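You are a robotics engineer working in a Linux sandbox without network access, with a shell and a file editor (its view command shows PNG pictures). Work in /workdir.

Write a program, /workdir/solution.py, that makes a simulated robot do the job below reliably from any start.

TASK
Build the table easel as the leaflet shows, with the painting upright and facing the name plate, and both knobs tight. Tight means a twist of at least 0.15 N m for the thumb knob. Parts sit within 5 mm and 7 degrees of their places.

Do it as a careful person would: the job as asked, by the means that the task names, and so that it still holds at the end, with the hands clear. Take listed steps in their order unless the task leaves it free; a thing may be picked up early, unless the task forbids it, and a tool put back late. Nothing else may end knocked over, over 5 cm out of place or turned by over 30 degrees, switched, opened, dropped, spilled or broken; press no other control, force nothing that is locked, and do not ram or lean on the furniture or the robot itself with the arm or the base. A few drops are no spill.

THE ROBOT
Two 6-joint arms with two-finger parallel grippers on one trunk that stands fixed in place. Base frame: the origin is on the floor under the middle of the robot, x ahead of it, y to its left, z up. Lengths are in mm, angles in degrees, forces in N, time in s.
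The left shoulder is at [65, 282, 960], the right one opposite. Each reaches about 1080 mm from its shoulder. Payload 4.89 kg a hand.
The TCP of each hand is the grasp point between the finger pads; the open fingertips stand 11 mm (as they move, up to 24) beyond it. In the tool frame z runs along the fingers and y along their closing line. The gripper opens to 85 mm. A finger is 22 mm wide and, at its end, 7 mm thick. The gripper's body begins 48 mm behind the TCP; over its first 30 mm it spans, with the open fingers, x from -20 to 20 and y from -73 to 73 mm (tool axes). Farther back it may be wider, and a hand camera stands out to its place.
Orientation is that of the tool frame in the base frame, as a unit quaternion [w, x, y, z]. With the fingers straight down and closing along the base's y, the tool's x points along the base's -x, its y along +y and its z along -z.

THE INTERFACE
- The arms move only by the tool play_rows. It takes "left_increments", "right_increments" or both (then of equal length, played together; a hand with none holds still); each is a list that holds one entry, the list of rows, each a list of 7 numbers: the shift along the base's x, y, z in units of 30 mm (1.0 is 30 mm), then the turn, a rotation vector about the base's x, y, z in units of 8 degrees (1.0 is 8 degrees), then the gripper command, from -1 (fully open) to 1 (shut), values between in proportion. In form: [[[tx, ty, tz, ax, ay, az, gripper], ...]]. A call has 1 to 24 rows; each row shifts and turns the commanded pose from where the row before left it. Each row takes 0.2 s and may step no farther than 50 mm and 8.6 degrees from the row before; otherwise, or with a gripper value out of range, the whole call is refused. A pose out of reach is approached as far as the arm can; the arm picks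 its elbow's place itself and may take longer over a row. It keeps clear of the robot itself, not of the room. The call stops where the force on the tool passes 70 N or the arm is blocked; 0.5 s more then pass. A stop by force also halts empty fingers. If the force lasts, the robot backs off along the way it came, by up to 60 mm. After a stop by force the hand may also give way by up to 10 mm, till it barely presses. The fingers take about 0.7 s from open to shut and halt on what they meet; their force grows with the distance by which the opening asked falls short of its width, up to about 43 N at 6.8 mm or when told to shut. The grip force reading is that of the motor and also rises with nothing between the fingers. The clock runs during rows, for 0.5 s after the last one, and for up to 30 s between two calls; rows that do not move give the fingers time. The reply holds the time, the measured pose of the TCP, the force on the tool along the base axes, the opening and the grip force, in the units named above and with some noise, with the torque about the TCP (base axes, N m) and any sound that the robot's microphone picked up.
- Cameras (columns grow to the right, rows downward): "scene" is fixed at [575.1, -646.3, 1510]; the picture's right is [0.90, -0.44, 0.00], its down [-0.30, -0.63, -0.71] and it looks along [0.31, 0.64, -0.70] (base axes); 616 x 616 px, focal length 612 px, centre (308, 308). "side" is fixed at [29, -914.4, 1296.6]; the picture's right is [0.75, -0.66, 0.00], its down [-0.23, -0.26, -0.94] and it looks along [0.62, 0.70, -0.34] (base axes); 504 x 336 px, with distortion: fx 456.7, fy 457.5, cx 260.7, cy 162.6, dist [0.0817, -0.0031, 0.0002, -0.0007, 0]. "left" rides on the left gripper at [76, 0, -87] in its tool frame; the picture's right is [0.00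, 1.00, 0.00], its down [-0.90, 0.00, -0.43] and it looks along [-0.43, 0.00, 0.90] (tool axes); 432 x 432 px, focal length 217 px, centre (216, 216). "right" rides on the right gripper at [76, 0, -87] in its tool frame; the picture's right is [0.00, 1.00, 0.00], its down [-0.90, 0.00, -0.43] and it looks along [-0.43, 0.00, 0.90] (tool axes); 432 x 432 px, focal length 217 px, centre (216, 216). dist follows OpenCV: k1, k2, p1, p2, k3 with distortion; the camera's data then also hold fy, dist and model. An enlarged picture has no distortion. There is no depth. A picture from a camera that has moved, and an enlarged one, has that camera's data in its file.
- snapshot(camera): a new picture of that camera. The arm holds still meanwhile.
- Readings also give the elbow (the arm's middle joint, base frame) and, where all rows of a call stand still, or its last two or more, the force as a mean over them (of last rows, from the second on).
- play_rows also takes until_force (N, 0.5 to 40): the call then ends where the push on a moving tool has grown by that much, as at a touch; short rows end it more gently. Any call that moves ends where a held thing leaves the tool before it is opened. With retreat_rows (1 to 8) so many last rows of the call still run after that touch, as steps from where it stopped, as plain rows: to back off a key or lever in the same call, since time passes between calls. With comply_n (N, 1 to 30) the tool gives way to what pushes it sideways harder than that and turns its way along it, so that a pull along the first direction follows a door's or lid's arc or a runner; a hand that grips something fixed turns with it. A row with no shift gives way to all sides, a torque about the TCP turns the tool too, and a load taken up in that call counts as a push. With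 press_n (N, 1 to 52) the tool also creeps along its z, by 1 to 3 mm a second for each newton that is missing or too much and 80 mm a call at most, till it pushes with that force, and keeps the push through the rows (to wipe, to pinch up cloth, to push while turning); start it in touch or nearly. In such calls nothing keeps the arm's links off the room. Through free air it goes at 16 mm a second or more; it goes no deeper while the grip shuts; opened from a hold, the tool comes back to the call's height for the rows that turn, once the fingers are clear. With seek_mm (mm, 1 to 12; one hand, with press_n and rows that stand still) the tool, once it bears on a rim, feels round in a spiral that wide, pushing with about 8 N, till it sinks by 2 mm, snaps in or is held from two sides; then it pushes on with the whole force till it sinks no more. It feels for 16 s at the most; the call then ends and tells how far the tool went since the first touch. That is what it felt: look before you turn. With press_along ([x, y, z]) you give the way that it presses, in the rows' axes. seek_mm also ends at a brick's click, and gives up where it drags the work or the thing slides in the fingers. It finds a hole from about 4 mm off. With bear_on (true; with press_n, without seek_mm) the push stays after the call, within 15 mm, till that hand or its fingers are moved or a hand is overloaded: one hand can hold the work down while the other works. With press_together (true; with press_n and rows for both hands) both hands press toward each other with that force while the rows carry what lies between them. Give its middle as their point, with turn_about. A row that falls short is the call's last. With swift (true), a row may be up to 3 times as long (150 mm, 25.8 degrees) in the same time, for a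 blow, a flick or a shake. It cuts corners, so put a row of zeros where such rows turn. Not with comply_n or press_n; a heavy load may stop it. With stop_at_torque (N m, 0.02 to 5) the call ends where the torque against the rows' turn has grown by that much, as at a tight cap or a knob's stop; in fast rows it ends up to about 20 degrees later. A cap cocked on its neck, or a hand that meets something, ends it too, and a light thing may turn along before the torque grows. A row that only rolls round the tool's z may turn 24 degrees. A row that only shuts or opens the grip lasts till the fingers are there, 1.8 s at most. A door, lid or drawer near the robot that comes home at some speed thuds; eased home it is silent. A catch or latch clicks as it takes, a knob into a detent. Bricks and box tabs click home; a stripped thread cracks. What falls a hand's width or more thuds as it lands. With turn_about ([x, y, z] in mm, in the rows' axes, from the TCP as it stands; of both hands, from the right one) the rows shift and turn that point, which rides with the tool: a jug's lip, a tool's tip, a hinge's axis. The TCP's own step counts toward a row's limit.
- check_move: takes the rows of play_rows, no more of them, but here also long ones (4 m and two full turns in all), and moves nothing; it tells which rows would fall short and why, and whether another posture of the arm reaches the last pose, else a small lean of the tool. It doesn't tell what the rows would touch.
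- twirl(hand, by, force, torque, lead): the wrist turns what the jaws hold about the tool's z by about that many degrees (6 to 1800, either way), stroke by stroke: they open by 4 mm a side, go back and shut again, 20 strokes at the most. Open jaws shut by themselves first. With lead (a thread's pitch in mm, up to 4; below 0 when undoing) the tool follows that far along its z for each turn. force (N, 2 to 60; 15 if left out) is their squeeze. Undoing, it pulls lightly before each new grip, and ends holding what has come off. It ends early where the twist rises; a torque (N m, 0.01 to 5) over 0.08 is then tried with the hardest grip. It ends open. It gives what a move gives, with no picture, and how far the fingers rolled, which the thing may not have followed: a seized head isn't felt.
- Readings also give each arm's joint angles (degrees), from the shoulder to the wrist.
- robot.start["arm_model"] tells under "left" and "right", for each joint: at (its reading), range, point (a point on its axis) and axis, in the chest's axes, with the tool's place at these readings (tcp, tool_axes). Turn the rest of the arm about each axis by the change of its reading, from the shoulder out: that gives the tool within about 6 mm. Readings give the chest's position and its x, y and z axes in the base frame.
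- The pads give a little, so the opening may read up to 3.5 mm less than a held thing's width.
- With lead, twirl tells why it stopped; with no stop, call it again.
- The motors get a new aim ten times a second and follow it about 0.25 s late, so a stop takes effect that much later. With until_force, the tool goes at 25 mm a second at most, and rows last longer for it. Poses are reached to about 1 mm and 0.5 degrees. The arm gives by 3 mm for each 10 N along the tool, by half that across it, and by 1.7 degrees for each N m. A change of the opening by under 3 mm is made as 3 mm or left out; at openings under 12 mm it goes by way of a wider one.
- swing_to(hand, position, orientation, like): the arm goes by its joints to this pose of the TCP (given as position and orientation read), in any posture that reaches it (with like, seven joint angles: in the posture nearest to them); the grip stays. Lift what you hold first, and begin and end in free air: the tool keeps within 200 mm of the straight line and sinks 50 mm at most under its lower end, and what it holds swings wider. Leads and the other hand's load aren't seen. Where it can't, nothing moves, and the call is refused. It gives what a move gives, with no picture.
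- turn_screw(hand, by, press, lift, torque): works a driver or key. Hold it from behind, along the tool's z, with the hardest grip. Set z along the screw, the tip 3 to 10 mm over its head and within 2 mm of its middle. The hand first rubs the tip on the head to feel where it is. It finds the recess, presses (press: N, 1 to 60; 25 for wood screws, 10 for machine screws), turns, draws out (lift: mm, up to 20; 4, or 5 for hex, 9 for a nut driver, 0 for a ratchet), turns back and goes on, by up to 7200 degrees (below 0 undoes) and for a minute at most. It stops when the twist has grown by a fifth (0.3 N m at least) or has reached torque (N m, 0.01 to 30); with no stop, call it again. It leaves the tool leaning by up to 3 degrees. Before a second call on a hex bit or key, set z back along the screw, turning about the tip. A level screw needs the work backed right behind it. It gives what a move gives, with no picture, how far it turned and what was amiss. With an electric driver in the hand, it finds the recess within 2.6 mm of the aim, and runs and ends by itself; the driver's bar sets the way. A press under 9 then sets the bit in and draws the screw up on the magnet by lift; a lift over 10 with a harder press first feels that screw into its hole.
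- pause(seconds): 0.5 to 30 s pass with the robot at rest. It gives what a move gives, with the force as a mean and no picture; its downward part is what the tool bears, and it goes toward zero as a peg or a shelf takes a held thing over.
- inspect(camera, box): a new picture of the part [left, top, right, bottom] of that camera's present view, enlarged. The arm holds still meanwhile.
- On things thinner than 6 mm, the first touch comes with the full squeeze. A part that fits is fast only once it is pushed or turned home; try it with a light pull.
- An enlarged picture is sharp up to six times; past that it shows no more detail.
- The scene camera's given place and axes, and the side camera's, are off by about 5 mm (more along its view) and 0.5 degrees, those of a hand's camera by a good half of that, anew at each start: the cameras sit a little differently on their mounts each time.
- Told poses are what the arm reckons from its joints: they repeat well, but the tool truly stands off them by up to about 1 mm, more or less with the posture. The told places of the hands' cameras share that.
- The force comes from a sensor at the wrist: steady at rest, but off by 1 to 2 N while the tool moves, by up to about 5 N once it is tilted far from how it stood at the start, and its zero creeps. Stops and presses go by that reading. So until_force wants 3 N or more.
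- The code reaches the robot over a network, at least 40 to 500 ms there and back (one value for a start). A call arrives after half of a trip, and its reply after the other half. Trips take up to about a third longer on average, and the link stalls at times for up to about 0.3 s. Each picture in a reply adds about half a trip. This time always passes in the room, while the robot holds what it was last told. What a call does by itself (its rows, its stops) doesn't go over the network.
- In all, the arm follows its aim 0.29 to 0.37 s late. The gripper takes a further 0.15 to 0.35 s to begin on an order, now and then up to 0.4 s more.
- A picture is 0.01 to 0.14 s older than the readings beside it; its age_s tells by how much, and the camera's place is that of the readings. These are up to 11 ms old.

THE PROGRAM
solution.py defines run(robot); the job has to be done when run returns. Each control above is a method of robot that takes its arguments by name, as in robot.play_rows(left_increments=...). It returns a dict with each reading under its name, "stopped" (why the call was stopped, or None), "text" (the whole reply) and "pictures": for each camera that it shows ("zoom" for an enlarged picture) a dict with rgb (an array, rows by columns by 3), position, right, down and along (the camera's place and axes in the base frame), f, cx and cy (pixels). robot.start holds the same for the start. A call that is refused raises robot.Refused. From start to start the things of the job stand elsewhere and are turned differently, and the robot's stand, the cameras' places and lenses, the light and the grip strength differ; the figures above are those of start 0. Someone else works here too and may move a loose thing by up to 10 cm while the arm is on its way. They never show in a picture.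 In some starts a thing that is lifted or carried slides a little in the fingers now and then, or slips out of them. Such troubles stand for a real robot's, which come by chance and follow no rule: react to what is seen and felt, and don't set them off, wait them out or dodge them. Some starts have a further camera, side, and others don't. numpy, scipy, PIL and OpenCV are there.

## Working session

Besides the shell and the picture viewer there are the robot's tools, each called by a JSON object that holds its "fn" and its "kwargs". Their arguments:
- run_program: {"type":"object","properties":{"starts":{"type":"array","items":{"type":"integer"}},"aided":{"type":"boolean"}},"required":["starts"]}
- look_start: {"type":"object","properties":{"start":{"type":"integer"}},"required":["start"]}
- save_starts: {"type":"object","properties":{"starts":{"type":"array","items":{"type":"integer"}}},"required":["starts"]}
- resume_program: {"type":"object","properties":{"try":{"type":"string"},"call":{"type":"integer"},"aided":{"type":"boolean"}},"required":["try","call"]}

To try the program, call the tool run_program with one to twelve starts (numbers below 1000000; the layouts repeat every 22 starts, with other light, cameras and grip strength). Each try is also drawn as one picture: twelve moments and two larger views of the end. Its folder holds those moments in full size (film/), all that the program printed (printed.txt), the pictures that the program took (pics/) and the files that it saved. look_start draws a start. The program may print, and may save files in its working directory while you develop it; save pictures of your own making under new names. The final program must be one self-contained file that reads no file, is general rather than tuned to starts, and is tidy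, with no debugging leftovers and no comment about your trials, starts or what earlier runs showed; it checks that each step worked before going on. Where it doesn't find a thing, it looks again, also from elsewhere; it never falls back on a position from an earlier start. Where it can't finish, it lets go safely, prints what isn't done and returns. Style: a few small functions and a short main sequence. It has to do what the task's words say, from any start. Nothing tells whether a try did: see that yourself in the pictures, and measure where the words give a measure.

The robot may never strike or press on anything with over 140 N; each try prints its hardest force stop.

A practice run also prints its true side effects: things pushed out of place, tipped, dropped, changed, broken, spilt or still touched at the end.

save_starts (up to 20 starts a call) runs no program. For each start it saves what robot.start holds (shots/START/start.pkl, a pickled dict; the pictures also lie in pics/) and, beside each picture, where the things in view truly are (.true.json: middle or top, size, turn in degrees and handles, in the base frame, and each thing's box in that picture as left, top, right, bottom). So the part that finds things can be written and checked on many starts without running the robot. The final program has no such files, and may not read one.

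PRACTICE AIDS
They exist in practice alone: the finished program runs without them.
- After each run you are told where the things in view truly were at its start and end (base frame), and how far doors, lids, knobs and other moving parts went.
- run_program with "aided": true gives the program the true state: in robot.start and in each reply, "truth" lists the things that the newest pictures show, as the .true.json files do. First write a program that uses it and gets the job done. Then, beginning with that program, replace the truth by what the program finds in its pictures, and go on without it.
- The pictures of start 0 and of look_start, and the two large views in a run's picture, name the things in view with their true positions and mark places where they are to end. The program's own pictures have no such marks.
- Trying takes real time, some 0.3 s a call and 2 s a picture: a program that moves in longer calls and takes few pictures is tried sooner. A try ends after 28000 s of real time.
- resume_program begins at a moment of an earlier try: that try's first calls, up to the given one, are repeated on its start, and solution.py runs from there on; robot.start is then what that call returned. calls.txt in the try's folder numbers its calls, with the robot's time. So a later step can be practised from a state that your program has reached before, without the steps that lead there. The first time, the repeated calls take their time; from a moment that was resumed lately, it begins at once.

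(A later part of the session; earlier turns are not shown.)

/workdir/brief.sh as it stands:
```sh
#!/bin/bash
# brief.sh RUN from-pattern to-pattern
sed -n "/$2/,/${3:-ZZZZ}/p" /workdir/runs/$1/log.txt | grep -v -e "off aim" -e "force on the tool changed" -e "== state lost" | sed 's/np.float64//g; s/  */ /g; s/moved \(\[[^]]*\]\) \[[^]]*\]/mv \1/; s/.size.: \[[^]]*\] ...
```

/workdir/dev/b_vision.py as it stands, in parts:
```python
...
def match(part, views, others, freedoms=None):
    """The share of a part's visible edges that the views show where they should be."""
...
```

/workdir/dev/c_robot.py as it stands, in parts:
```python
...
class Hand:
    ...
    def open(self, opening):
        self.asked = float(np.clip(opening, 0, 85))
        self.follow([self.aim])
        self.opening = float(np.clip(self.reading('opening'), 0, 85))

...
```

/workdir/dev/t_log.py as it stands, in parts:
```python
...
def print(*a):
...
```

```bash
cd /workdir; for s in 114 115 116 120; do echo "=== $s"; ./brief.sh 026_start$s "FORCED DROP crest" | head -8;  done; echo; for s in 117 118; do echo "=== $s"; ./brief.sh 026_start$s "FORCED DROP painting" | grep -v TILTED | head -70;  done
```

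```text
=== 114
FORCED DROP crest row 6 of 13 [ 772.79 180.96 1006.9 ]
Trying again: forced drop of crest.
 TILTED {'name': 'sun crest', 'centre': [807.0, 344.0, 763.0], 'yaw': 74.0, 'tilt': 122, 'foot_top_z': [732.0, 795.0]}
 stock [((49.3), 'crest'), ((2.7), 'knob 1'), ((2.3), 'rail'), ((2.3), 'knob 2')] 16 table [ 577.5 -507.5 1001.43 697.5 ]
 find#118 [617] crest at [773. 181.] -> None true ([807.0, 344.0, 763.0], 122, 732.0) cpu 23
 find#119 [628] crest at [847. 358.] -> None true ([807.0, 344.0, 763.0], 122, 732.0) cpu 26
 find#120 [638] crest at [773. -19.] -> None true ([807.0, 344.0, 763.0], 122, 732.0) cpu 23
 find#121 [649] crest at [648. 181.] -> tilt 22 q 0.68 err [-137.9 -293.4 20.5] true ([807.0, 344.0, 763.0], 122, 732.0) cpu 9
=== 115
FORCED DROP crest row 5 of 15 [ 904.98 212.74 1009.89]
Trying again: forced drop of crest.
 TILTED {'name': 'sun crest', 'centre': [904.0, 312.0, 763.0], 'yaw': -68.0, 'tilt': 65, 'foot_top_z': [727.0, 798.0]}
 stock [((78.0), 'crest'), ((2.6), 'knob 2'), ((2.1), 'post 2'), ((2.0), 'collar 2')] 16 table [ 577.5 -555. 1009.87 695. ]
 find#97 [490] crest at [905. 213.] -> tilt 69 q 0.57 err [-0.6 1.4 0. ] true ([904.0, 312.0, 763.0], 65, 727.0) cpu 9
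 find#98 [498] crest at [904. 309.] -> None true ([904.0, 312.0, 763.0], 65, 727.0) cpu 28
 find#99 [507] crest at [959. 361.] -> None true ([904.0, 312.0, 763.0], 65, 727.0) cpu 23
 find#100 [517] crest at [905. 13.] -> None true ([904.0, 312.0, 763.0], 65, 727.0) cpu 25
=== 116
FORCED DROP crest row 10 of 30 [ 828.11 99.94 1005.7 ]
Trying again: forced drop of crest.
 TILTED {'name': 'sun crest', 'centre': [985.0, 69.0, 746.0], 'yaw': -10.0, 'tilt': 91, 'foot_top_z': [739.0, 753.0]}
 stock [((163.2), 'crest'), ((5.5), 'knob 1'), ((4.5), 'rail'), ((4.3), 'knob 2')] 16 table [ 625. -700. 1000. 547.5]
 find#100 [492] crest at [828. 100.] -> None true ([985.0, 69.0, 746.0], 91, 739.0) cpu 21
 find#101 [504] crest at [868. 175.] -> tilt 88 q 0.60 err [-0.7 -0.4 2.2] true ([985.0, 69.0, 746.0], 91, 739.0) cpu 9
 find#102 [513] crest at [985. 73.] -> None true ([985.0, 69.0, 746.0], 91, 739.0) cpu 27
 find#103 [523] crest at [ 828. -100.] -> None true ([985.0, 69.0, 746.0], 91, 739.0) cpu 22
=== 120
FORCED DROP crest row 3 of 14 [ 779.78 147.38 1005.5 ]
Trying again: forced drop of crest.
 TILTED {'name': 'sun crest', 'centre': [725.0, 210.0, 746.0], 'yaw': -95.0, 'tilt': 91, 'foot_top_z': [739.0, 753.0]}
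 stock [((74.9), 'crest'), ((2.6), 'rail'), ((2.0), 'knob 2'), ((1.8), 'post 2')] 16 table [ 577.5 -605. 1000. 677.5]
 find#92 [467] crest at [780. 147.] -> None true ([725.0, 210.0, 746.0], 91, 739.0) cpu 24
 find#93 [477] crest at [780. -53.] -> tilt 27 q 0.67 err [ 113.6 -304.6 30.5] true ([725.0, 210.0, 746.0], 91, 739.0) cpu 8
 find#94 [488] crest at [841. -94.] -> None true ([725.0, 210.0, 746.0], 91, 739.0) cpu 23
 find#95 [497] crest at [780. 347.] -> None true ([725.0, 210.0, 746.0], 91, 739.0) cpu 25

=== 117
FORCED DROP painting row 5 of 18 [ 898.64 -156.35 1036.62]
Trying again: forced drop of painting.
 stock [((34.1), 'painting'), ((2.7), 'crest'), ((1.7), 'collar 1'), ((1.3), 'rail')] 16 table [ 575. -552.5 1021.1 697.5]
 find#42 [189] painting at [ 899. -156.] -> tilt 144 q 0.73 err [ 36.5 166.6 -23.7] true ([934.0, -219.0, 803.0], 0, 758.0) cpu 17
 find#43 [198] painting at [971. -52.] -> None true ([934.0, -219.0, 803.0], 0, 758.0) cpu 49
 find#44 [207] painting at [ 965. -211.] -> tilt 166 q 0.51 err [ 29.8 3.3 -11.1] true ([934.0, -219.0, 803.0], 0, 758.0) cpu 16
 find#45 [215] painting at [ 964. -216.] -> None true ([934.0, -219.0, 803.0], 0, 758.0) cpu 52
 find#46 [223] painting at [ 899. -356.] -> tilt 3 q 0.67 err [ 22.7 -76. -7. ] true ([934.0, -219.0, 803.0], 0, 758.0) cpu 17
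 find#47 [232] painting at [ 957. -295.] -> tilt 22 q 0.59 err [106.3 -8.1 -12.9] true ([934.0, -219.0, 803.0], 0, 758.0) cpu 17
 pick painting right lean 22 w 6 cost 12.6 at [1057.29 -226.85 748.49] 91
 fit#48 [234] t=532 locate painting q=0.50 mv [8.65 3.11 0.01] err [114.92 -4.95 -12.84] yaw 90.7/-116.0 z[758.0, 848.0]
 fit#49 [236] t=534 take painting q=0.43 mv [3.08 1.04 0. ] err [118.05 -3.91 -12.82] yaw 90.8/-116.0 z[758.0, 848.0]
Trying again: the painting is not where it was.
 stock [((34.3), 'painting'), ((2.9), 'crest'), ((1.7), 'collar 1'), ((1.2), 'plate')] 16 table [ 575. -552.5 1021.1 697.5]
 find#51 [264] painting at [ 991. -224.] -> tilt 88 q 0.52 err [ 31.4 -129.4 -5. ] true ([934.0, -219.0, 803.0], 0, 758.0) cpu 54
 find#52 [272] painting at [ 965. -349.] -> tilt 157 q 0.64 err [ 48.4 -44.1 -14.3] true ([934.0, -219.0, 803.0], 0, 758.0) cpu 24
== state reloc52 call 272 t 634.0
 relocate painting tilt 157 -> (90, array([ 840., -305., 805.])) cpu 2
 pick painting right lean 38 w 6 cost 14.6 at [ 965.11 -262.17 830.21] -91
 fit#53 [274] t=664 locate painting q=0.52 mv [-2.07 -6.37 -0.01] err [ 45.96 -50.37 -14.5 ] yaw -90.3/-116.0 z[758.0, 848.0]
 fit#54 [276] t=666 take painting q=0.29 mv [ 3.3 -1.86 0.05] err [ 47.24 -42.15 -14.46] yaw -89.9/-116.0 z[757.0, 848.0]
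Trying again: the painting is not where it was.
 stock [((67.4), 'painting'), ((3.1), 'crest'), ((1.8), 'collar 1'), ((1.2), 'knob 1')] 16 table [ 575. -552.5 1021.1 697.5]
 find#56 [303] painting at [ 980. -269.] -> tilt 105 q 0.72 err [-0.3 -0.3 -0.2] true ([977.0, -268.0, 757.0], 105, 740.0) cpu 25
 find#57 [312] painting at [ 977. -269.] -> tilt 106 q 0.97 err [-0.5 -0.3 -0.3] true ([977.0, -268.0, 757.0], 105, 740.0) cpu 24
== state reloc57 call 312 t 758.8
 relocate painting tilt 106 -> slide cpu 0
 slide painting right 15 steps [ 976. -268. 757.] -> [ 916. -365. 757.] turn [ 0. -0. -72.] cpu 0
 fit#58 [314] t=787 locate painting q=0.99 mv [ 0.39 0.04 -0.38] err [-0.13 -0.21 -0.67] yaw -110.0/-110.0 z[740.0, 773.0]
 fit#59 [318] t=793 slide painting q=0.94 mv [12.12 5.72 0.43] err [ 0.77 -0.1 -0.52] yaw -121.2/-121.0 z[740.0, 773.0]
 find#60 [327] painting at [ 958. -280.] -> tilt 107 q 0.78 err [-0.8 0. -0.3] true ([957.0, -281.0, 757.0], 107, 740.0) cpu 23
== state reloc60 call 327 t 807.9
 relocate painting tilt 107 -> slide cpu 0
 slide painting right 13 steps [ 956. -281. 757.] -> [ 913. -367. 757.] turn [ -0. 0. -60.] cpu 0
 fit#61 [329] t=835 locate painting q=0.99 mv [ 0.79 -0.2 -0.44] err [-0.03 -0.18 -0.62] yaw -121.7/-122.0 z[740.0, 773.0]
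 fit#62 [333] t=842 slide painting q=0.39 mv [ 8.24 -14.28 -0.76] err [ 1.95 40.78 11.25] yaw -138.7/-140.0 z[740.0, 746.0]
 [334] stop: stopped in row 3 (right hand): the held thing left the tool; the comma F [-0.2, -0.6, 0.2] M [0.06, -0.01, -0.04] op 79.2
Trying again: the right hand stopped in row 3 (right hand): the held thing left the tool; the commanded pose is now the measured one.
 stock [((144.6), 'painting'), ((3.0), 'crest'), ((1.8), 'collar 1'), ((1.4), 'plate')] 16 table [ 575. -552.5 1021.1 697.5]
 find#64 [360] painting at [ 919. -296.] -> tilt 90 q 0.72 err [-0.2 -0.2 0. ] true ([928.0, -347.0, 743.0], 90, 740.0) cpu 22
 find#65 [368] painting at [ 928. -347.] -> tilt 90 q 0.57 err [-1.1 -1.9 0. ] true ([928.0, -347.0, 743.0], 90, 740.0) cpu 25
== state reloc65 call 368 t 932.0
 relocate painting tilt 90 -> slide cpu 1
== state reloc65 call 368 t 932.0
 relocate rail tilt 0 -> (0, array([ 675., -125., 740.])) cpu 0
 pick rail left lean 0 w 26 cost 0.0 at [ 683.69 -197.01 740.37] 126
 fit#66 [371] t=966 locate rail q=0.91 mv [ 0.91 1.26 -0.14] err [-0.38 1.28 0.23] yaw 126.3/126.0 z[740.0, 752.0]
 fit#67 [373] t=968 take rail q=0.87 mv [ 0.23 -0.22 -0.07] err [-0.15 1.06 0.16] yaw 126.4/126.0 z[740.0, 752.0]
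 fit#68 [379] t=975 check_hold rail q=0.90 mv [-0.05 -0.02 -0.15] err [-0.63 1.38 0.64] yaw 120.1/120.0 z[770.0, 783.0]
== state reloc68 call 383 t 981.7
 relocate knob 2 tilt 0 -> (0, array([ 650., -225., 740.])) cpu 1
 pick knob right lean 0 w 26 cost 0.0 at [ 675.3 -414.84 740.37] -3
 fit#69 [386] t=989 locate knob q=0.93 mv [ 0.27 -0.01 0.1 ] err [-0.44 0.15 0.48] yaw -6.2/129.0 z[740.0, 760.0]
 fit#70 [388] t=991 take knob q=0.95 mv [ 0.05 -0.12 0.09] err [-0.39 0.03 0.56] yaw -6.2/129.0 z[740.0, 760.0]
 fit#71 [394] t=1000 check_hold knob q=0.94 mv [-0.01 -0. 0.01] err [-0.68 0.37 0.99] yaw -3.6/131.0 z[769.0, 789.0]
 slide painting right 32 steps [ 927. -349. 743.] -> [ 588. -333. 743.] turn [ 0. -0. -126.] cpu 1
 fit#72 [400] t=1013 locate painting q=0.78 mv [ 0.28 -0.14 -0.41] err [-0.86 -2.1 -0.52] yaw -139.6/-140.0 z[740.0, 746.0]
 fit#73 [404] t=1020 slide painting q=0.98 mv [ 6.34 0.36 -0.74] err [-0.77 -1.48 -0.64] yaw -157.1/-157.0 z[740.0, 746.0]
 [405] stop: stopped in row 3 (right hand): the held thing left the tool; the comma F [0.2, -0.3, 1.0] M [0.03, 0.05, -0.04] op 81.2
Trying again: the right hand stopped in row 3 (right hand): the held thing left the tool; the commanded pose is now the measured one.
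 stock [((156.6), 'painting'), ((3.1), 'crest'), ((1.8), 'collar 1'), ((1.4), 'knob 2')] 16 table [ 575. -552.5 1021.1 697.5]
 find#75 [431] painting at [ 903. -355.] -> tilt 90 q 0.76 err [-0.8 -0.5 0. ] true ([903.0, -353.0, 743.0], 90, 740.0) cpu 22
 find#76 [439] painting at [ 902. -354.] -> tilt 90 q 0.28 err [-0.3 -1.1 0. ] true ([903.0, -353.0, 743.0], 90, 740.0) cpu 24
== state reloc76 call 439 t 1112.2
 relocate painting tilt 90 -> slide cpu 1
== state reloc76 call 439 t 1112.2
 relocate rail tilt 1 -> (0, array([700., -75., 740.])) cpu 0
 pick rail left lean 1 w 26 cost 0.0 at [ 674.33 -125.58 740.43] 120
 fit#77 [443] t=1147 locate rail q=0.90 mv [ 0.84 0.98 -0.32] err [0.23 1.43 0.1 ] yaw 120.1/120.0 z[740.0, 752.0]
 fit#78 [445] t=1149 take rail q=0.81 mv [ 0.23 -0.48 -0.19] err [ 0.46 0.96 -0.09] yaw 120.2/120.0 z[740.0, 752.0]
=== 118
FORCED DROP painting row 4 of 7 [706.58 -22.38 875.24]
Trying again: forced drop of painting.
 stock [((220.1), 'painting'), ((3.2), 'post 1'), ((3.1), 'ledge'), ((2.9), 'post 2')] 16 table [ 577.5 -607.5 1013.32 647.5 ]
 find#55 [295] painting at [707. -22.] -> tilt 64 q 0.78 err [ 1.7 0.7 -0.7] true ([773.0, -49.0, 763.0], 64, 740.0) cpu 18
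 find#56 [305] painting at [775. -48.] -> tilt 64 q 0.77 err [ 1.1 0.7 -0.4] true ([773.0, -49.0, 763.0], 64, 740.0) cpu 20
== state reloc56 call 305 t 696.0
 relocate painting tilt 64 -> slide cpu 1
== state reloc56 call 305 t 696.0
 relocate rail tilt 0 -> (0, array([ 625., -350., 740.])) cpu 0
 pick rail right lean 0 w 26 cost 0.0 at [ 667.6 -347.26 740.25] 63
 fit#57 [307] t=721 locate rail q=0.83 mv [ 0.53 0.06 -0.07] err [ 1.16 -0.22 0.18] yaw 63.5/-116.0 z[740.0, 752.0]
 fit#58 [309] t=723 take rail q=0.84 mv [ 0.02 0.19 -0.08] err [ 1.16 -0.04 0.09] yaw 63.5/-116.0 z[740.0, 752.0]
 fit#59 [315] t=731 check_hold rail q=0.93 mv [-0.06 0.03 0.07] err [0.98 0.21 0.48] yaw 89.4/-91.0 z[770.0, 782.0]
== state reloc59 call 319 t 738.0
 relocate knob 2 tilt 0 -> (0, array([900., -75., 740.])) cpu 0
 pick knob right lean 20 w 26 cost 2.0 at [861.13 -45.86 740.05] -1
 fit#60 [321] t=742 locate knob q=0.93 mv [-0.13 -0.37 0.44] err [ 1.99 -0.27 0.49] yaw 2.7/-12.0 z[740.0, 760.0]
 fit#61 [323] t=743 take knob q=0.92 mv [-0.18 -0.17 0.05] err [ 1.8 -0.44 0.54] yaw 2.7/-12.0 z[740.0, 760.0]
 fit#62 [329] t=752 check_hold knob q=0.80 mv [ 0.01 -0.24 0.1 ] err [ 1.13 -0.4 1.28] yaw -0.5/-16.0 z[769.0, 790.0]
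 slide painting right 29 steps [774. -48. 763.] -> [ 714. -250. 763.] turn [-0. 0. -6.] cpu 0
 fit#63 [335] t=763 locate painting q=0.99 mv [-0.27 1. 0.36] err [ 0.78 1.77 -0.11] yaw -115.4/-115.0 z[740.0, 785.0]
 fit#64 [339] t=770 slide painting q=0.54 mv [-11.07 22.54 1.37] err [ 7.33 -17.88 2.23] yaw -102.3/-115.0 z[740.0, 785.0]
 find#65 [351] painting at [780. -66.] -> tilt 64 q 0.77 err [1.2 0.3 0.5] true ([773.0, -49.0, 762.0], 64, 740.0) cpu 22
== state reloc65 call 351 t 798.0
 relocate painting tilt 64 -> slide cpu 1
 slide painting right 29 steps [774. -49. 763.] -> [ 714. -250. 763.] turn [ 0. -0. -6.] cpu 0
 fit#66 [353] t=828 locate painting q=0.99 mv [-0.45 1.53 0.47] err [0.69 1.82 0.95] yaw -115.4/-115.0 z[740.0, 785.0]
 fit#67 [357] t=835 slide painting q=0.49 mv [-15.17 12.34 0.18] err [ 7.79 -16.94 1.66] yaw -119.6/-115.0 z[740.0, 785.0]
 find#68 [368] painting at [781. -66.] -> tilt 64 q 0.91 err [ 1.3 -0.3 -0.3] true ([772.0, -49.0, 763.0], 64, 740.0) cpu 24
== state reloc68 call 368 t 862.2
 relocate painting tilt 64 -> slide cpu 1
 slide painting right 29 steps [773. -49. 763.] -> [ 713. -251. 763.] turn [ 0. -0. -6.] cpu 0
 fit#69 [370] t=895 locate painting q=0.99 mv [-0.29 1.19 0.51] err [0.97 0.96 0.18] yaw -115.3/-115.0 z[740.0, 785.0]
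 fit#70 [374] t=902 slide painting q=0.50 mv [-13.03 22.96 1.18] err [ 6.63 -13.79 2.26] yaw -102.1/-115.0 z[740.0, 785.0]
 find#71 [386] painting at [779. -63.] -> tilt 64 q 0.84 err [ 0.5 -0.2 -0.4] true ([773.0, -49.0, 763.0], 64, 740.0) cpu 28
== state reloc71 call 386 t 930.2
 relocate painting tilt 64 -> slide cpu 1
 slide painting right 27 steps [773. -49. 763.] -> [ 735. -243. 763.] turn [ 0. -0. 18.] cpu 0
 fit#72 [388] t=963 locate painting q=0.99 mv [-0.83 -0.43 0.72] err [-0.31 -0.63 0.35] yaw -115.4/-115.0 z[740.0, 785.0]
 fit#73 [392] t=970 slide painting q=0.47 mv [-6.03 10.99 -0.08] err [ 16.61 -17.24 0.51] yaw -115.8/-115.0 z[740.0, 785.0]
 find#74 [403] painting at [795. -78.] -> tilt 64 q 0.94 err [ 0.8 -0.5 0.6] true ([773.0, -49.0, 762.0], 64, 740.0) cpu 28
== state reloc74 call 403 t 994.6
 relocate painting tilt 64 -> slide cpu 1
 slide painting right 29 steps [774. -50. 763.] -> [ 714. -251. 763.] turn [ 0. -0. -6.] cpu 0
 fit#75 [405] t=1030 locate painting q=0.99 mv [-0.39 1.21 0.53] err [0.38 0.81 1.05] yaw -115.4/-115.0 z[740.0, 785.0]
 fit#76 [409] t=1037 slide painting q=0.49 mv [-13.46 10.28 0.18] err [ 8.05 -22.01 1.89] yaw -115.8/-115.0 z[740.0, 785.0]
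 find#77 [422] painting at [781. -71.] -> tilt 64 q 0.83 err [0.7 0.3 0.6] true ([773.0, -50.0, 762.0], 64, 740.0) cpu 23
== state reloc77 call 422 t 1066.3
 relocate painting tilt 64 -> slide cpu 1
 slide painting right 29 steps [774. -50. 763.] -> [ 714. -251. 763.] turn [-0. -0. -6.] cpu 0
 fit#78 [424] t=1098 locate painting q=0.99 mv [-0.33 1.42 0.42] err [0.34 1.81 0.86] yaw -115.4/-115.0 z[740.0, 785.0]
 fit#79 [428] t=1104 slide painting q=0.50 mv [-11.7 13.8 0.14] err [ 12.21 -13.29 1.78] yaw -123.4/-115.0 z[740.0, 785.0]
 find#80 [439] painting at [785. -63.] -> tilt 64 q 0.90 err [0.6 0. 0.4] true ([773.0, -50.0, 762.0], 64, 740.0) cpu 23
Trying again: the painting cannot be made ready.
 stock [((219.4), 'painting'), ((2.7), 'post 2'), ((2.2), 'collar 2'), ((2.2), 'collar 1')] 16 table [ 577.5 -607.5 1013.32 647.5 ]
 find#82 [466] painting at [774. -50.] -> tilt 64 q 0.81 err [0.5 0.1 0.3] true ([773.0, -50.0, 762.0], 64, 740.0) cpu 23
 find#83 [477] painting at [773. -50.] -> tilt 64 q 0.77 err [ 0.4 -0. 0.5] true ([773.0, -50.0, 762.0], 64, 740.0) cpu 25
== state reloc83 call 477 t 1258.2
 relocate painting tilt 64 -> slide cpu 1
 slide painting right 29 steps [773. -50. 762.] -> [ 713. -252. 762.] turn [-0. -0. -6.] cpu 0
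 fit#84 [479] t=1289 locate painting q=0.99 mv [-0.32 1.18 0.56] err [0.1 1.21 0.96] yaw -115.5/-115.0 z[740.0, 785.0]
 fit#85 [483] t=1296 slide painting q=0.54 mv [-15.77 4.49 1.9 ] err [ 13.61 -15.56 2.84] yaw -137.7/-115.0 z[740.0, 785.0]
 find#86 [494] painting at [786. -66.] -> tilt 64 q 0.87 err [0.6 0.4 0.4] true ([773.0, -51.0, 762.0], 64, 740.0) cpu 26
== state reloc86 call 494 t 1322.9
 relocate painting tilt 64 -> slide cpu 1
 slide painting right 29 steps [774. -51. 762.] -> [ 713. -252. 762.] turn [-0. -0. -6.] cpu 0
 fit#87 [496] t=1358 locate painting q=0.99 mv [-0.23 1.4 0.59] err [0.37 1.87 0.93] yaw -115.5/-115.0 z[740.0, 785.0]
 fit#88 [500] t=1365 slide painting q=0.47 mv [-12.43 6.22 0.16] err [ 9.35 -24.27 1.74] yaw -117.5/-115.0 z[740.0, 785.0]
 find#89 [511] painting at [795. -79.] -> tilt 64 q 0.93 err [0.7 0. 0.4] true ([773.0, -51.0, 762.0], 64, 740.0) cpu 26
== state reloc89 call 511 t 1391.7
```

```bash
cd /workdir; for s in 125 ; do echo "=== $s"; ./brief.sh 026_start$s "FORCED DROP painting" "== state painting" | grep -v TILTED | head -60;  done; for s in 119 123 ; do echo "=== $s"; ./brief.sh 026_start$s "FORCED DROP painting" | grep -v -e "fit#" | head -24;  done
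```

```text
=== 125
FORCED DROP painting row 4 of 16 [ 833.7 -219.17 854.84]
Trying again: forced drop of painting.
 stock [((171.0), 'painting'), ((1.6), 'knob 2'), ((1.6), 'collar 1'), ((1.1), 'rail')] 16 table [ 577.5 -700. 1016.76 560. ]
 find#39 [176] painting at [ 834. -219.] -> tilt 92 q 0.65 err [ 0.4 -0.8 -0.9] true ([901.0, -231.0, 752.0], 93, 740.0) cpu 14
 find#40 [186] painting at [ 902. -232.] -> tilt 93 q 0.42 err [-0.4 -1. 0.1] true ([901.0, -231.0, 752.0], 93, 740.0) cpu 17
== state reloc40 call 186 t 353.2
 relocate painting tilt 93 -> slide cpu 0
 slide painting right 5 steps [ 901. -232. 752.] -> [ 888. -202. 752.] turn [ -0. 0. -18.] cpu 0
 fit#41 [188] t=374 locate painting q=0.94 mv [1.46 0.42 0.51] err [ 1.05 -0.62 0.3 ] yaw -81.3/-81.0 z[740.0, 764.0]
 fit#42 [192] t=382 slide painting q=0.57 mv [ 3.34 -12.51 -0.57] err [-2.38 11.11 6.69] yaw -92.4/-86.0 z[740.0, 746.0]
 [193] stop: stopped in row 3 (right hand): the held thing left the tool; the comma F [-0.2, 0.0, -0.1] M [-0.03, -0.04, 0.0] op 80.3
Trying again: the right hand stopped in row 3 (right hand): the held thing left the tool; the commanded pose is now the measured one.
 stock [((183.2), 'painting'), ((1.8), 'collar 1'), ((1.7), 'knob 2'), ((1.5), 'post 2')] 16 table [ 577.5 -700. 1016.76 560. ]
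 find#44 [222] painting at [ 892. -209.] -> tilt 90 q 0.84 err [0.2 0.4 0. ] true ([894.0, -220.0, 743.0], 90, 740.0) cpu 17
 find#45 [233] painting at [ 894. -220.] -> tilt 90 q 0.72 err [0.3 0.5 0. ] true ([894.0, -220.0, 743.0], 90, 740.0) cpu 19
== state reloc45 call 233 t 491.8
 relocate painting tilt 90 -> slide cpu 1
== state reloc45 call 233 t 491.8
 relocate rail tilt 1 -> (0, array([ 675., -425., 740.])) cpu 0
 pick rail right lean 1 w 26 cost 0.0 at [ 668.82 -389.85 740. ] 89
 fit#46 [236] t=520 locate rail q=0.86 mv [-1.01 1.32 -0.17] err [-0.25 0.48 -0.17] yaw 88.6/-91.0 z[740.0, 752.0]
 fit#47 [238] t=522 take rail q=0.88 mv [0.43 0.11 0.14] err [ 0.18 0.61 -0.03] yaw 88.5/-91.0 z[740.0, 752.0]
 fit#48 [244] t=530 check_hold rail q=0.76 mv [ 0.03 -0.51 0.29] err [-0.73 0.71 -0.54] yaw 89.9/-90.0 z[769.0, 782.0]
== state reloc48 call 248 t 536.3
 relocate knob 1 tilt 0 -> (0, array([ 775., -300., 740.])) cpu 0
 pick knob right lean 0 w 26 cost 0.0 at [ 746.89 -247.45 740.2 ] 2
 fit#49 [250] t=540 locate knob q=0.99 mv [-0.66 0.28 0.32] err [ 0.21 -0.17 0.52] yaw 15.2/150.0 z[740.0, 760.0]
 fit#50 [252] t=542 take knob q=0.90 mv [0.32 0.16 0.04] err [ 0.52 -0.01 0.56] yaw 15.2/150.0 z[740.0, 760.0]
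 fit#51 [258] t=551 check_hold knob q=0.92 mv [-0.02 -0.05 0.03] err [-0.09 -0.1 1.38] yaw 2.2/137.0 z[769.0, 789.0]
 slide painting right 39 steps [ 894. -220. 743.] -> [ 590. -224. 743.] turn [ 0. 0. 174.] cpu 0
 fit#52 [264] t=561 locate painting q=1.00 mv [-1.01 0.45 0.32] err [-0.72 0.91 0.4 ] yaw -86.1/-86.0 z[740.0, 746.0]
 fit#53 [268] t=568 slide painting q=0.99 mv [5.19 4.55 0.75] err [-0.5 0.41 0.74] yaw -68.3/-68.0 z[740.0, 746.0]
 fit#54 [270] t=572 slide painting q=0.98 mv [0.45 2.62 0.62] err [-0.23 0.19 0.64] yaw -43.1/-43.0 z[740.0, 746.0]
 fit#55 [272] t=575 slide painting q=1.00 mv [-2.88 -0.86 0.36] err [-0.19 0.01 0.56] yaw -22.5/-23.0 z[740.0, 746.0]
 fit#56 [274] t=578 slide painting q=0.97 mv [ 0.18 -3.07 0.66] err [ 1.25 -0.15 0.46] yaw -8.8/-9.0 z[740.0, 746.0]
 find#57 [285] painting at [ 780. -215.] -> tilt 90 q 0.48 err [-0.9 -0.4 0. ] true ([779.0, -215.0, 743.0], 90, 740.0) cpu 20
== state reloc57 call 285 t 603.8
 relocate painting tilt 90 -> slide cpu 1
== state reloc57 call 285 t 603.8
 relocate rail tilt 0 -> (0, array([ 675., -550., 740.])) cpu 0
 pick rail right lean 0 w 26 cost 0.0 at [ 675. -425. 740.] 90
 fit#58 [288] t=632 locate rail q=0.92 mv [-0.31 0.52 -0.2 ] err [-0.31 0.55 -0.2 ] yaw 90.0/-90.0 z[740.0, 752.0]
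 fit#59 [290] t=634 take rail q=0.90 mv [ 0.17 -0.06 0.08] err [-0.14 0.5 -0.12] yaw 89.9/-90.0 z[740.0, 752.0]
 fit#60 [296] t=642 check_hold rail q=0.84 mv [ 0.01 0.01 -0.14] err [-0.24 1.58 0.38] yaw 90.2/-90.0 z[770.0, 782.0]
== state reloc60 call 300 t 648.6
 relocate knob 1 tilt 0 -> (0, array([ 900., -250., 740.])) cpu 0
 pick knob right lean 0 w 26 cost 0.0 at [ 775. -300. 740.] 2
 fit#61 [302] t=653 locate knob q=0.98 mv [ 0.07 -0.06 0.45] err [ 0.05 -0.06 0.45] yaw 1.7/137.0 z[740.0, 760.0]
 fit#62 [304] t=655 take knob q=0.86 mv [-0.39 0.34 0.12] err [-0.36 0.28 0.57] yaw 1.7/137.0 z[740.0, 760.0]
 fit#63 [310] t=663 check_hold knob q=0.86 mv [-0.03 -0.05 0.11] err [-0.22 0.22 0.51] yaw 2.1/137.0 z[769.0, 790.0]
 slide painting right 22 steps [ 778. -215. 743.] -> [ 588. -349. 743.] turn [ 0. 0. 96.] cpu 0
 fit#64 [316] t=674 locate painting q=0.97 mv [ 0.21 0.28 -0.2 ] err [-0.55 -0.17 0.34] yaw -8.7/-9.0 z[740.0, 746.0]
 fit#65 [320] t=682 slide painting q=0.98 mv [10.57 4.97 1.08] err [-0.4 0.45 0.87] yaw 11.1/11.0 z[740.0, 746.0]
 find#66 [332] painting at [ 756. -236.] -> tilt 90 q 0.69 err [-0.4 -1.1 0. ] true ([756.0, -237.0, 743.0], 90, 740.0) cpu 20
== state reloc66 call 332 t 709.2
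 relocate painting tilt 90 -> slide cpu 1
 slide painting right 19 steps [ 756. -238. 743.] -> [ 592. -156. 743.] turn [-0. 0. 78.] cpu 0
 fit#67 [334] t=733 locate painting q=0.98 mv [-0.11 0.27 -0.23] err [-0.46 -0.78 0.27] yaw 11.2/11.0 z[740.0, 746.0]
 fit#68 [338] t=740 slide painting q=0.97 mv [5.68 0.39 1.23] err [-0.28 0.87 1. ] yaw 32.0/32.0 z[740.0, 746.0]
 fit#69 [340] t=743 slide painting q=0.91 mv [-0.58 -2.51 1.12] err [-0.15 -0.11 0.91] yaw 59.0/59.0 z[740.0, 746.0]
=== 119
FORCED DROP painting row 11 of 29 [ 828.48 -155.98 1037.74]
Trying again: forced drop of painting.
 TILTED {'name': 'panel painting', 'centre': [993.0, -4.0, 763.0], 'yaw': 59.0, 'tilt': 90, 'foot_top_z': [760.0, 766.0]}
 stock [((281.2), 'painting'), ((1.4), 'ledge'), ((1.4), 'bar'), ((1.0), 'post 1')] 16 table [ 577.5 -605. 1007.98 647.5 ]
 find#48 [242] painting at [ 828. -156.] -> None true ([993.0, -4.0, 763.0], 90, 760.0) cpu 48
 find#49 [250] painting at [ 877. -259.] -> None true ([993.0, -4.0, 763.0], 90, 760.0) cpu 49
 find#50 [258] painting at [ 828. -356.] -> None true ([993.0, -4.0, 763.0], 90, 760.0) cpu 47
 find#51 [267] painting at [828. 44.] -> None true ([993.0, -4.0, 763.0], 90, 760.0) cpu 54
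 find#52 [278] painting at [ 648. -156.] -> None true ([993.0, -4.0, 763.0], 90, 760.0) cpu 68
 find#53 [289] painting at [ 978. -156.] -> None true ([993.0, -4.0, 763.0], 90, 760.0) cpu 59
 find#54 [297] painting at [ 648. -356.] -> tilt 22 q 0.56 err [-221. -262.9 40.8] true ([993.0, -4.0, 763.0], 90, 760.0) cpu 39
 find#55 [307] painting at [ 772. -267.] -> None true ([993.0, -4.0, 763.0], 90, 760.0) cpu 64
 find#56 [319] painting at [648. 44.] -> tilt 90 q 0.65 err [-230.6 161.2 -20. ] true ([993.0, -4.0, 763.0], 90, 760.0) cpu 36
 find#57 [330] painting at [762. 157.] -> None true ([993.0, -4.0, 763.0], 90, 760.0) cpu 63
 find#58 [339] painting at [ 978. -356.] -> tilt 16 q 0.57 err [ -36.7 -306.3 21.6] true ([993.0, -4.0, 763.0], 90, 760.0) cpu 42
 find#59 [348] painting at [ 956. -310.] -> None true ([993.0, -4.0, 763.0], 90, 760.0) cpu 64
 find#60 [358] painting at [978. 44.] -> tilt 90 q 0.67 err [-1.1 -0.2 2. ] true ([993.0, -4.0, 763.0], 90, 760.0) cpu 21
 find#61 [367] painting at [992. -4.] -> tilt 90 q 0.73 err [ 0.6 0.3 -0.7] true ([993.0, -4.0, 763.0], 90, 760.0) cpu 26
== state reloc61 call 367 t 1178.6
 relocate painting tilt 90 -> slide cpu 1
== state reloc61 call 367 t 1178.6
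 relocate knob 2 tilt 0 -> slide cpu 47
Trying again: the knob is out of reach.
 TILTED {'name': 'panel painting', 'centre': [993.0, -4.0, 763.0], 'yaw': 59.0, 'tilt': 90, 'foot_top_z': [760.0, 766.0]}
=== 123
FORCED DROP painting row 8 of 16 [ 790.25 -33.14 1036.34]
Trying again: forced drop of painting.
 TILTED {'name': 'panel painting', 'centre': [792.0, -92.0, 813.0], 'yaw': -56.0, 'tilt': 21, 'foot_top_z': [770.0, 856.0]}
 stock [((199.9), 'painting'), ((2.0), 'post 1'), ((1.6), 'crest'), ((1.6), 'bar')] 16 table [ 575. -607.5 1006.51 675. ]
 find#42 [193] painting at [790. -33.] -> tilt 133 q 0.38 err [-46.4 85.3 -40.2] true ([792.0, -92.0, 813.0], 21, 770.0) cpu 18
 find#43 [204] painting at [746. -7.] -> None true ([792.0, -92.0, 813.0], 21, 770.0) cpu 48
 find#44 [214] painting at [ 846. -283.] -> tilt 29 q 0.59 err [ 182.2 -277.1 -25.9] true ([792.0, -92.0, 813.0], 21, 770.0) cpu 51
 find#45 [223] painting at [ 974. -369.] -> tilt 89 q 0.28 err [ 309.3 -406.5 -18.7] true ([792.0, -92.0, 813.0], 21, 770.0) cpu 49
== state reloc45 call 223 t 509.1
 relocate painting tilt 89 -> (0, array([ 950., -500., 740.])) cpu 1
 pick painting right lean 46 w 6 cost 17.3 at [1101.93 -543.53 793.53] -178
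Trying again: the painting is not where it was.
 TILTED {'name': 'panel painting', 'centre': [792.0, -92.0, 813.0], 'yaw': -56.0, 'tilt': 21, 'foot_top_z': [770.0, 856.0]}
 stock [((199.9), 'painting'), ((2.6), 'post 1'), ((1.7), 'collar 1'), ((1.5), 'crest')] 16 table [ 575. -607.5 1006.51 675. ]
 find#49 [255] painting at [ 977. -499.] -> None true ([792.0, -92.0, 813.0], 21, 770.0) cpu 59
 find#50 [264] painting at [ 846. -283.] -> None true ([792.0, -92.0, 813.0], 21, 770.0) cpu 70
 find#51 [273] painting at [ 977. -299.] -> None true ([792.0, -92.0, 813.0], 21, 770.0) cpu 60
 find#52 [281] painting at [ 901. -538.] -> None true ([792.0, -92.0, 813.0], 21, 770.0) cpu 61
 find#53 [291] painting at [977. -99.] -> tilt 24 q 0.64 err [187.1 35.4 -22.9] true ([792.0, -92.0, 813.0], 21, 770.0) cpu 40
 find#54 [301] painting at [979. -56.] -> None true ([792.0, -92.0, 813.0], 21, 770.0) cpu 63
 find#55 [309] painting at [ 701. -499.] -> None true ([792.0, -92.0, 813.0], 21, 770.0) cpu 66
 find#56 [317] painting at [ 701. -299.] -> None true ([792.0, -92.0, 813.0], 21, 770.0) cpu 63
Not done: painting, bar, rail, knob 1, knob 2, crest, plate (the painting is lost).
```

```bash
cd /workdir; ./brief.sh 026_start122 "FORCED DROP rail" | grep -v -e "== state" | head -70; grep -h -B3 -A1 "left the tool" runs/026_start121/log.txt | cut -c1-220 | head -20
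```

```text
FORCED DROP rail row 8 of 15 [ 722.05 -118.84 1018.06]
Trying again: forced drop of rail.
 TILTED {'name': 'top rail', 'centre': [718.0, -220.0, 769.0], 'yaw': -91.0, 'tilt': 90, 'foot_top_z': [740.0, 797.0]}
 stock [((268.9), 'rail'), ((2.0), 'crest'), ((1.6), 'post 1'), ((1.6), 'knob 1')] 16 table [ 575. -555. 1000. 697.5]
 find#61 [288] rail at [ 722. -119.] -> None true ([718.0, -220.0, 769.0], 90, 740.0) cpu 56
 find#62 [296] rail at [ 722. -319.] -> tilt 90 q 0.82 err [-1.2 0.6 0.2] true ([718.0, -220.0, 769.0], 90, 740.0) cpu 18
 find#63 [306] rail at [ 717. -220.] -> tilt 89 q 0.77 err [-1.1 0.5 -0.2] true ([718.0, -220.0, 769.0], 90, 740.0) cpu 18
 relocate rail tilt 89 -> (90, array([ 656., -234., 850.])) cpu 2
 pick rail right lean 38 w 12 cost 15.3 at [ 722.89 -219.6 768.77] 89
 fit#64 [308] t=714 locate rail q=0.83 mv [-0.44 3.55 -0.09] err [-1.56 4.04 -0.26] yaw 89.1/-91.0 z[740.0, 797.0]
 fit#65 [310] t=716 take rail q=0.87 mv [ 0.23 -2.32 0.26] err [-1.33 1.71 0. ] yaw 89.3/-91.0 z[740.0, 797.0]
 fit#66 [316] t=730 check_hold rail q=0.81 mv [-0.97 0.63 -0.05] err [-1.9 0.38 -4.32] yaw 105.6/-83.0 z[770.0, 991.0]
 [321] heard: ['heard: thud']
 find#67 [332] rail at [ 660. -230.] -> None true ([835.0, 61.0, 13.0], 90, 0.0) cpu 68
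Trying again: the rail did not stay where it was put.
 TILTED {'name': 'top rail', 'centre': [835.0, 61.0, 13.0], 'yaw': -121.0, 'tilt': 90, 'foot_top_z': [0.0, 26.0]}
 stock [((903.3), 'rail'), ((2.0), 'crest'), ((1.6), 'knob 1'), ((1.4), 'post 1')] 16 table [ 575. -555. 1000. 697.5]
 find#69 [360] rail at [ 660. -230.] -> None true ([835.0, 61.0, 13.0], 90, 0.0) cpu 75
 find#70 [370] rail at [ 660. -430.] -> None true ([835.0, 61.0, 13.0], 90, 0.0) cpu 64
 find#71 [381] rail at [660. -30.] -> None true ([835.0, 61.0, 13.0], 90, 0.0) cpu 66
 find#72 [393] rail at [ 860. -230.] -> tilt 75 q 0.65 err [ 121.4 -298. 790. ] true ([835.0, 61.0, 13.0], 90, 0.0) cpu 48
 find#73 [402] rail at [ 957. -238.] -> None true ([835.0, 61.0, 13.0], 90, 0.0) cpu 76
 find#74 [411] rail at [ 860. -430.] -> None true ([835.0, 61.0, 13.0], 90, 0.0) cpu 66
 find#75 [421] rail at [860. -30.] -> tilt 90 q 0.44 err [150.9 -52. 740. ] true ([835.0, 61.0, 13.0], 90, 0.0) cpu 69
 find#76 [432] rail at [986. 10.] -> None true ([835.0, 61.0, 13.0], 90, 0.0) cpu 70
 find#77 [443] rail at [660. 170.] -> None true ([835.0, 61.0, 13.0], 90, 0.0) cpu 63
 find#78 [454] rail at [ 970. -230.] -> None true ([835.0, 61.0, 13.0], 90, 0.0) cpu 61
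 find#79 [463] rail at [860. 170.] -> tilt 80 q 0.61 err [135.9 209.6 750.6] true ([835.0, 61.0, 13.0], 90, 0.0) cpu 33
 find#80 [471] rail at [971. 270.] -> tilt 82 q 0.48 err [ 15.7 330.6 741.1] true ([835.0, 61.0, 13.0], 90, 0.0) cpu 21
 relocate rail tilt 82 -> (90, array([780., 364., 850.])) cpu 2
 pick rail left lean 46 w 12 cost 15.0 at [844.78 391.6 753.29] 90
 fit#81 [473] t=1469 locate rail q=0.68 mv [ 0. -0.87 0.01] err [ 15.73 329.73 741.15] yaw 90.0/-121.0 z[0.0, 26.0]
 fit#82 [475] t=1471 take rail q=0.59 mv [-0.36 1.22 -0. ] err [ 15.37 330.96 741.14] yaw 90.1/-121.0 z[0.0, 26.0]
Trying again: the rail is not where it was.
 TILTED {'name': 'top rail', 'centre': [835.0, 61.0, 13.0], 'yaw': -121.0, 'tilt': 90, 'foot_top_z': [0.0, 26.0]}
 stock [((811.3), 'rail'), ((2.2), 'post 1'), ((2.0), 'bar'), ((1.9), 'crest')] 16 table [ 575. -555. 1000. 697.5]
 find#84 [504] rail at [851. 391.] -> tilt 13 q 0.50 err [139.7 291.2 740.2] true ([835.0, 61.0, 13.0], 90, 0.0) cpu 23
 find#85 [512] rail at [975. 351.] -> None true ([835.0, 61.0, 13.0], 90, 0.0) cpu 73
 find#86 [521] rail at [851. 191.] -> tilt 53 q 0.73 err [134.8 161.8 761.1] true ([835.0, 61.0, 13.0], 90, 0.0) cpu 24
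 find#87 [531] rail at [970. 222.] -> tilt 57 q 0.66 err [137.4 158.9 766. ] true ([835.0, 61.0, 13.0], 90, 0.0) cpu 24
 relocate rail tilt 57 -> (90, array([900., 184., 850.])) cpu 2
 pick rail left lean 45 w 12 cost 16.9 at [967.32 219.93 775.73] 91
 fit#88 [533] t=1702 locate rail q=0.71 mv [-3.19 5.84 0. ] err [134.17 164.74 765.97] yaw 91.0/-121.0 z[0.0, 26.0]
 fit#89 [535] t=1704 take rail q=0.71 mv [-3.27 -0.2 0.11] err [130.9 164.56 766.08] yaw 91.2/-121.0 z[0.0, 26.0]
Trying again: the fingers missed the rail.
 TILTED {'name': 'top rail', 'centre': [835.0, 61.0, 13.0], 'yaw': -121.0, 'tilt': 90, 'foot_top_z': [0.0, 26.0]}
 stock [((794.4), 'rail'), ((2.7), 'post 1'), ((2.3), 'bar'), ((2.0), 'crest')] 16 table [ 575. -555. 1000. 697.5]
 find#91 [569] rail at [966. 226.] -> tilt 65 q 0.61 err [128.2 160.2 761.5] true ([835.0, 61.0, 13.0], 90, 0.0) cpu 25
 find#92 [579] rail at [963. 220.] -> None true ([835.0, 61.0, 13.0], 90, 0.0) cpu 62
 find#93 [588] rail at [966. 26.] -> tilt 74 q 0.67 err [133.3 -73.1 769.4] true ([835.0, 61.0, 13.0], 90, 0.0) cpu 22
 find#94 [598] rail at [968. -13.] -> tilt 71 q 0.75 err [ 161.5 -187.8 747.1] true ([835.0, 61.0, 13.0], 90, 0.0) cpu 62
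 relocate rail tilt 71 -> (90, array([900., -56., 850.])) cpu 1
 pick rail right lean 35 w 12 cost 17.2 at [ 990.81 -126.78 758.24] 90
 fit#95 [600] t=1962 locate rail q=0.78 mv [ 4.6 0.74 -0.04] err [ 166.09 -187.04 747.11] yaw 90.0/-121.0 z[0.0, 26.0]
 fit#96 [602] t=1965 take rail q=0.49 mv [-0.3 2.43 -0.13] err [ 165.79 -184.62 746.98] yaw 90.0/-121.0 z[0.0, 26.0]
Trying again: the rail is not where it was.
 TILTED {'name': 'top rail', 'centre': [835.0, 61.0, 13.0], 'yaw': -121.0, 'tilt': 90, 'foot_top_z': [0.0, 26.0]}
 stock [((787.9), 'rail'), ((3.0), 'post 1'), ((2.5), 'bar'), ((2.3), 'collar 1')] 16 table [ 575. -555. 1000. 697.5]
 find#98 [630] rail at [ 970. -126.] -> tilt 79 q 0.70 err [ 164.8 -184.2 746.7] true ([835.0, 61.0, 13.0], 90, 0.0) cpu 19
 find#99 [640] rail at [1000. -124.] -> tilt 74 q 0.69 err [ 163.2 -184.5 745.9] true ([835.0, 61.0, 13.0], 90, 0.0) cpu 24
 relocate rail tilt 74 -> slide cpu 0
 slide rail right 14 steps [ 998. -123. 759.] -> [ 895. -220. 759.] turn [-0. -0. -6.] cpu 0
 fit#100 [642] t=2101 locate rail q=0.62 mv [-0.77 -3.58 0.05] err [ 162.42 -188.04 745.96] yaw 90.3/-121.0 z[0.0, 26.0]
 fit#101 [646] t=2110 slide rail q=0.62 mv [16.02 2.22 0.06] err [ 147.36 -214.55 745.79] yaw 88.2/-121.0 z[0.0, 26.0]
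 [647] stop: stopped in row 3 (right hand): the held thing left the tool; the comma F [2.6, 1.7, -1.9] M [-0.24, 0.29, -0.07] op 85.2
Trying again: the right hand stopped in row 3 (right hand): the held thing left the tool; the commanded pose is now the measured one.
 TILTED {'name': 'top rail', 'centre': [835.0, 61.0, 13.0], 'yaw': -121.0, 'tilt': 90, 'foot_top_z': [0.0, 26.0]}
 stock [((789.9), 'rail'), ((2.8), 'post 1'), ((2.4), 'bar'), ((2.3), 'collar 1')] 16 table [ 575. -555. 1000. 697.5]
 find#103 [676] rail at [ 970. -154.] -> tilt 78 q 0.50 err [ 151.8 -214.3 742. ] true ([835.0, 61.0, 13.0], 90, 0.0) cpu 17
 find#104 [686] rail at [ 987. -154.] -> tilt 73 q 0.49 err [ 150.9 -218.7 742.5] true ([835.0, 61.0, 13.0], 90, 0.0) cpu 20
  drag base [903.5   98.71 739.67] 124 -> [740. -60.] 34
    fit#2 [17] t=48 locate base q=0.78 moved [ 0.46 -0.76 -0.1 ] [-0.08  0.29 -0.06] err [-0.02 -0.04 -0.43] yaw 123.8/124.0 z[740.0, 770.0]
    fit#3 [19] t=50 take base q=0.81 moved [-0.18  0.43  0.18] [-0.    0.15  0.17] err [-0.16  0.39 -0.25] yaw 123.9/124.0 z[740.0, 770.0]
      [23] stop: stopped in row 17 (left hand): the held thing left the tool; the comma F [0.6, 0.1, 2.2] M [-0.15, -0.1, -0.06] op 0.0
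Trying again: the left hand stopped in row 17 (left hand): the held thing left the tool; the commanded pose is now the measured one.
== state lost4 call 28 t 69.0
--
    fit#53 [214] t=427 take rail q=0.92 moved [-0.12  0.47 -0.28] [-0.02 -0.03  0.01] err [-1.11 -0.02 -0.61] yaw 65.2/65.0 z[740.0, 752.0]
      [215] off aim [ 0.46  0.55 -0.62] [-0.14 -0.02 -0.4 ] rest 1 {} F [0.5, -0.1, 0.4]
      [216] off aim [ 0.98  0.39 -0.72] [-0.14 -0.02 -0.4 ] rest 1 {'until_force': 8} F [0.6, -0.3, 0.0]
      [219] stop: stopped in row 6 (right hand): the held thing left the tool; the comma F [-0.2, -0.6, -0.1] M [0.11, -0.01, -0.02] op 0.0
      [219] heard: ['heard: thud']
```

```bash
cd /workdir; cat > /tmp/sl.py <<'E'
import re,glob
for f in sorted(glob.glob('runs/0[12]*/log.txt')):
    run=f.split('/')[1]
    L=open(f).read().splitlines()
    pick=None
    for i,l in enumerate(L):
        if re.match(r'  (pick|drag|slide) ',l): pick=l; pi=i
        if 'left the tool' in l and 'stop:' in l and pick and 'slide' not in pick or ('slipped in the fingers' in l and 'left the tool' not in ''.join(L[i-4:i])):
            tl=[x for x in L[i:i+8] if 'TILTED' in x]
            th=any('thud' in x for x in L[i:i+3])
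            print(run, re.sub(r'\s+',' ',pick)[:70],'|',l.strip()[:32], 'thud' if th else '', [re.sub(r"'size': \[[^]]*\], ",'',x)[18:130] for x in tl][:2])
E
python /tmp/sl.py; echo; grep -h "relocate \(bar\|rail\|ledge\|post\|collar\|knob\)" runs/02[1-6]*/log.txt | grep -v "tilt [01] -> (0" | sed 's/array//' | cut -c1-80
```

```text
016_start11  drag base [903.34 98.06 740.44] 124 -> [740. -60.] 34 | [21] stop: stopped in row 12 (le  []
016_start11  drag base [880.12 66. 740.42] 112 -> [720. -80.] 22 | [46] stop: stopped in row 13 (le  []
016_start15  pick bar left lean 0 at [679.33 222.8 740.22] 55 | [154] stop: stopped in row 8 (le thud [" 'clamp bar', 'centre': [766.0, 112.0, 772.0], 'yaw': 16.0, 'tilt': 98, 'foot_top_z': [740.0, 805.0]}"]
016_start5  pick rail left lean 0 at [ 676.24 -199.12 740.37] 112 | [181] stop: stopped in row 4 (le  []
016_start5  pick plate right lean 22 at [ 817.62 -237.02 748.01] -77 | [306] stop: stopped in row 5 (ri  [" 'stamped name plate', 'centre': [814.0, -220.0, 772.0], 'yaw': -76.0, 'tilt': 11, 'foot_top_z': [748.0, 795.0]}"]
016_start9  pick bar left lean 0 at [730.93 326.01 741.07] 119 | [415] stop: stopped in row 4 (le  [" 'easel post', 'centre': [873.0, 73.0, 747.0], 'yaw': 153.0, 'tilt': 90, 'foot_top_z': [740.0, 754.0]}"]
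018_start7  pick crest left lean 15 at [957.23 356.33 757.2 ] -118 | [332] stop: stopped in row 11 (l thud [" 'sun crest', 'centre': [766.0, 187.0, 763.0], 'yaw': -165.0, 'tilt': 65, 'foot_top_z': [727.0, 798.0]}"]
020_start36  pick collar left lean 35 at [ 654.27 -142.22 740.03] 44 | [101] stop: stopped in row 14 (l thud []
020_start6  pick crest left lean 0 at [866.79 175.38 757.19] 82 | [359] stop: stopped in row 5 (le  []
020_start6  pick plate right lean 22 at [ 881.21 -381.81 747.84] -86 | [409] stop: stopped in row 8 (ri thud []
020_start67  pick post left lean 0 at [874.82 416.24 745.85] 95 | [63] stop: stopped in row 4 (lef thud []
020_start69  pick bar left lean 0 at [825.56 487.54 741.44] 8 | [184] stop: stopped in row 1 (le  []
020_start69  pick plate right lean 22 at [ 824.66 -190.18 747.65] -90 | [342] stop: stopped in row 8 (ri thud [" 'stamped name plate', 'centre': [841.0, -238.0, 761.0], 'yaw': -80.0, 'tilt': 90, 'foot_top_z': [758.0, 764.0]}"]
020_start9  pick post left lean 0 at [847.92 209.96 746.27] -107 | [88] stop: stopped in row 8 (lef  [" 'easel post', 'centre': [841.0, 26.0, 747.0], 'yaw': 28.0, 'tilt': 90, 'foot_top_z': [740.0, 754.0]}"]
026_start120  pick collar left lean 35 w 28 cost 3.5 at [925.39 440.58 740.1 ] 55 | [174] stop: stopped in row 24 (l thud []
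026_start121  drag base [903.5 98.71 739.67] 124 -> [740. -60.] 34 | [23] stop: stopped in row 17 (le  []
026_start121  pick rail right lean 0 w 26 cost 0.0 at [ 739.6 -263.76 739.87] 65 | [219] stop: stopped in row 6 (ri thud [" 'top rail', 'centre': [695.0, -236.0, 746.0], 'yaw': 56.0, 'tilt': 180, 'foot_top_z': [740.0, 752.0]}"]

  relocate ledge tilt 0 -> 0 [625.   0. 740.] cpu 1
  relocate post 1 tilt 85 -> 90 [966.   4. 747.] cpu 1
  relocate post 2 tilt 105 -> 90 [900. 103. 747.] cpu 0
  relocate collar 1 tilt 84 -> 0 [ 900. -375.  740.] cpu 1
  relocate knob 1 tilt 0 -> 0 [ 875. -100.  740.] cpu 0
  relocate ledge tilt 0 -> 0 [625. -50. 740.] cpu 1
  relocate ledge tilt 1 -> 0 [ 675. -125.  740.] cpu 1
  relocate rail tilt 0 -> 0 [800. 375. 740.] cpu 1
  relocate ledge tilt 0 -> 0 [775. 300. 740.] cpu 1
  relocate knob 2 tilt 180 -> (90, ([ 833., -357.,  753.])) cpu 2
  relocate knob 2 tilt 90 -> (0, ([ 850., -350.,  740.])) cpu 0
  relocate knob 2 tilt 180 -> (90, ([900.,   0., 753.])) cpu 2
  relocate knob 2 tilt 90 -> (0, ([825.,  50., 740.])) cpu 6
  relocate knob 1 tilt 90 -> (0, ([ 750., -400.,  740.])) cpu 0
  relocate bar tilt 10 -> (0, ([775., 225., 740.])) cpu 0
  relocate knob 1 tilt 90 -> (0, ([ 800., -375.,  740.])) cpu 0
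  relocate ledge tilt 167 -> (90, ([774., 184., 850.])) cpu 2
  relocate ledge tilt 90 -> (0, ([750., 175., 740.])) cpu 1
  relocate knob 2 tilt 0 -> slide cpu 47
  relocate knob 2 tilt 0 -> slide cpu 50
  relocate knob 2 tilt 0 -> slide cpu 45
  relocate knob 2 tilt 0 -> slide cpu 49
  relocate knob 2 tilt 0 -> slide cpu 49
  relocate rail tilt 89 -> (90, ([ 656., -234.,  850.])) cpu 2
  relocate rail tilt 82 -> (90, ([780., 364., 850.])) cpu 2
  relocate rail tilt 57 -> (90, ([900., 184., 850.])) cpu 2
  relocate rail tilt 71 -> (90, ([900., -56., 850.])) cpu 1
  relocate rail tilt 74 -> slide cpu 0
  relocate ledge tilt 68 -> (90, ([909.,  10., 850.])) cpu 1
  relocate ledge tilt 58 -> (90, ([909.,  10., 850.])) cpu 2
  relocate ledge tilt 71 -> (90, ([909.,  10., 850.])) cpu 2
  relocate ledge tilt 54 -> slide cpu 0
  relocate ledge tilt 60 -> slide cpu 0
```

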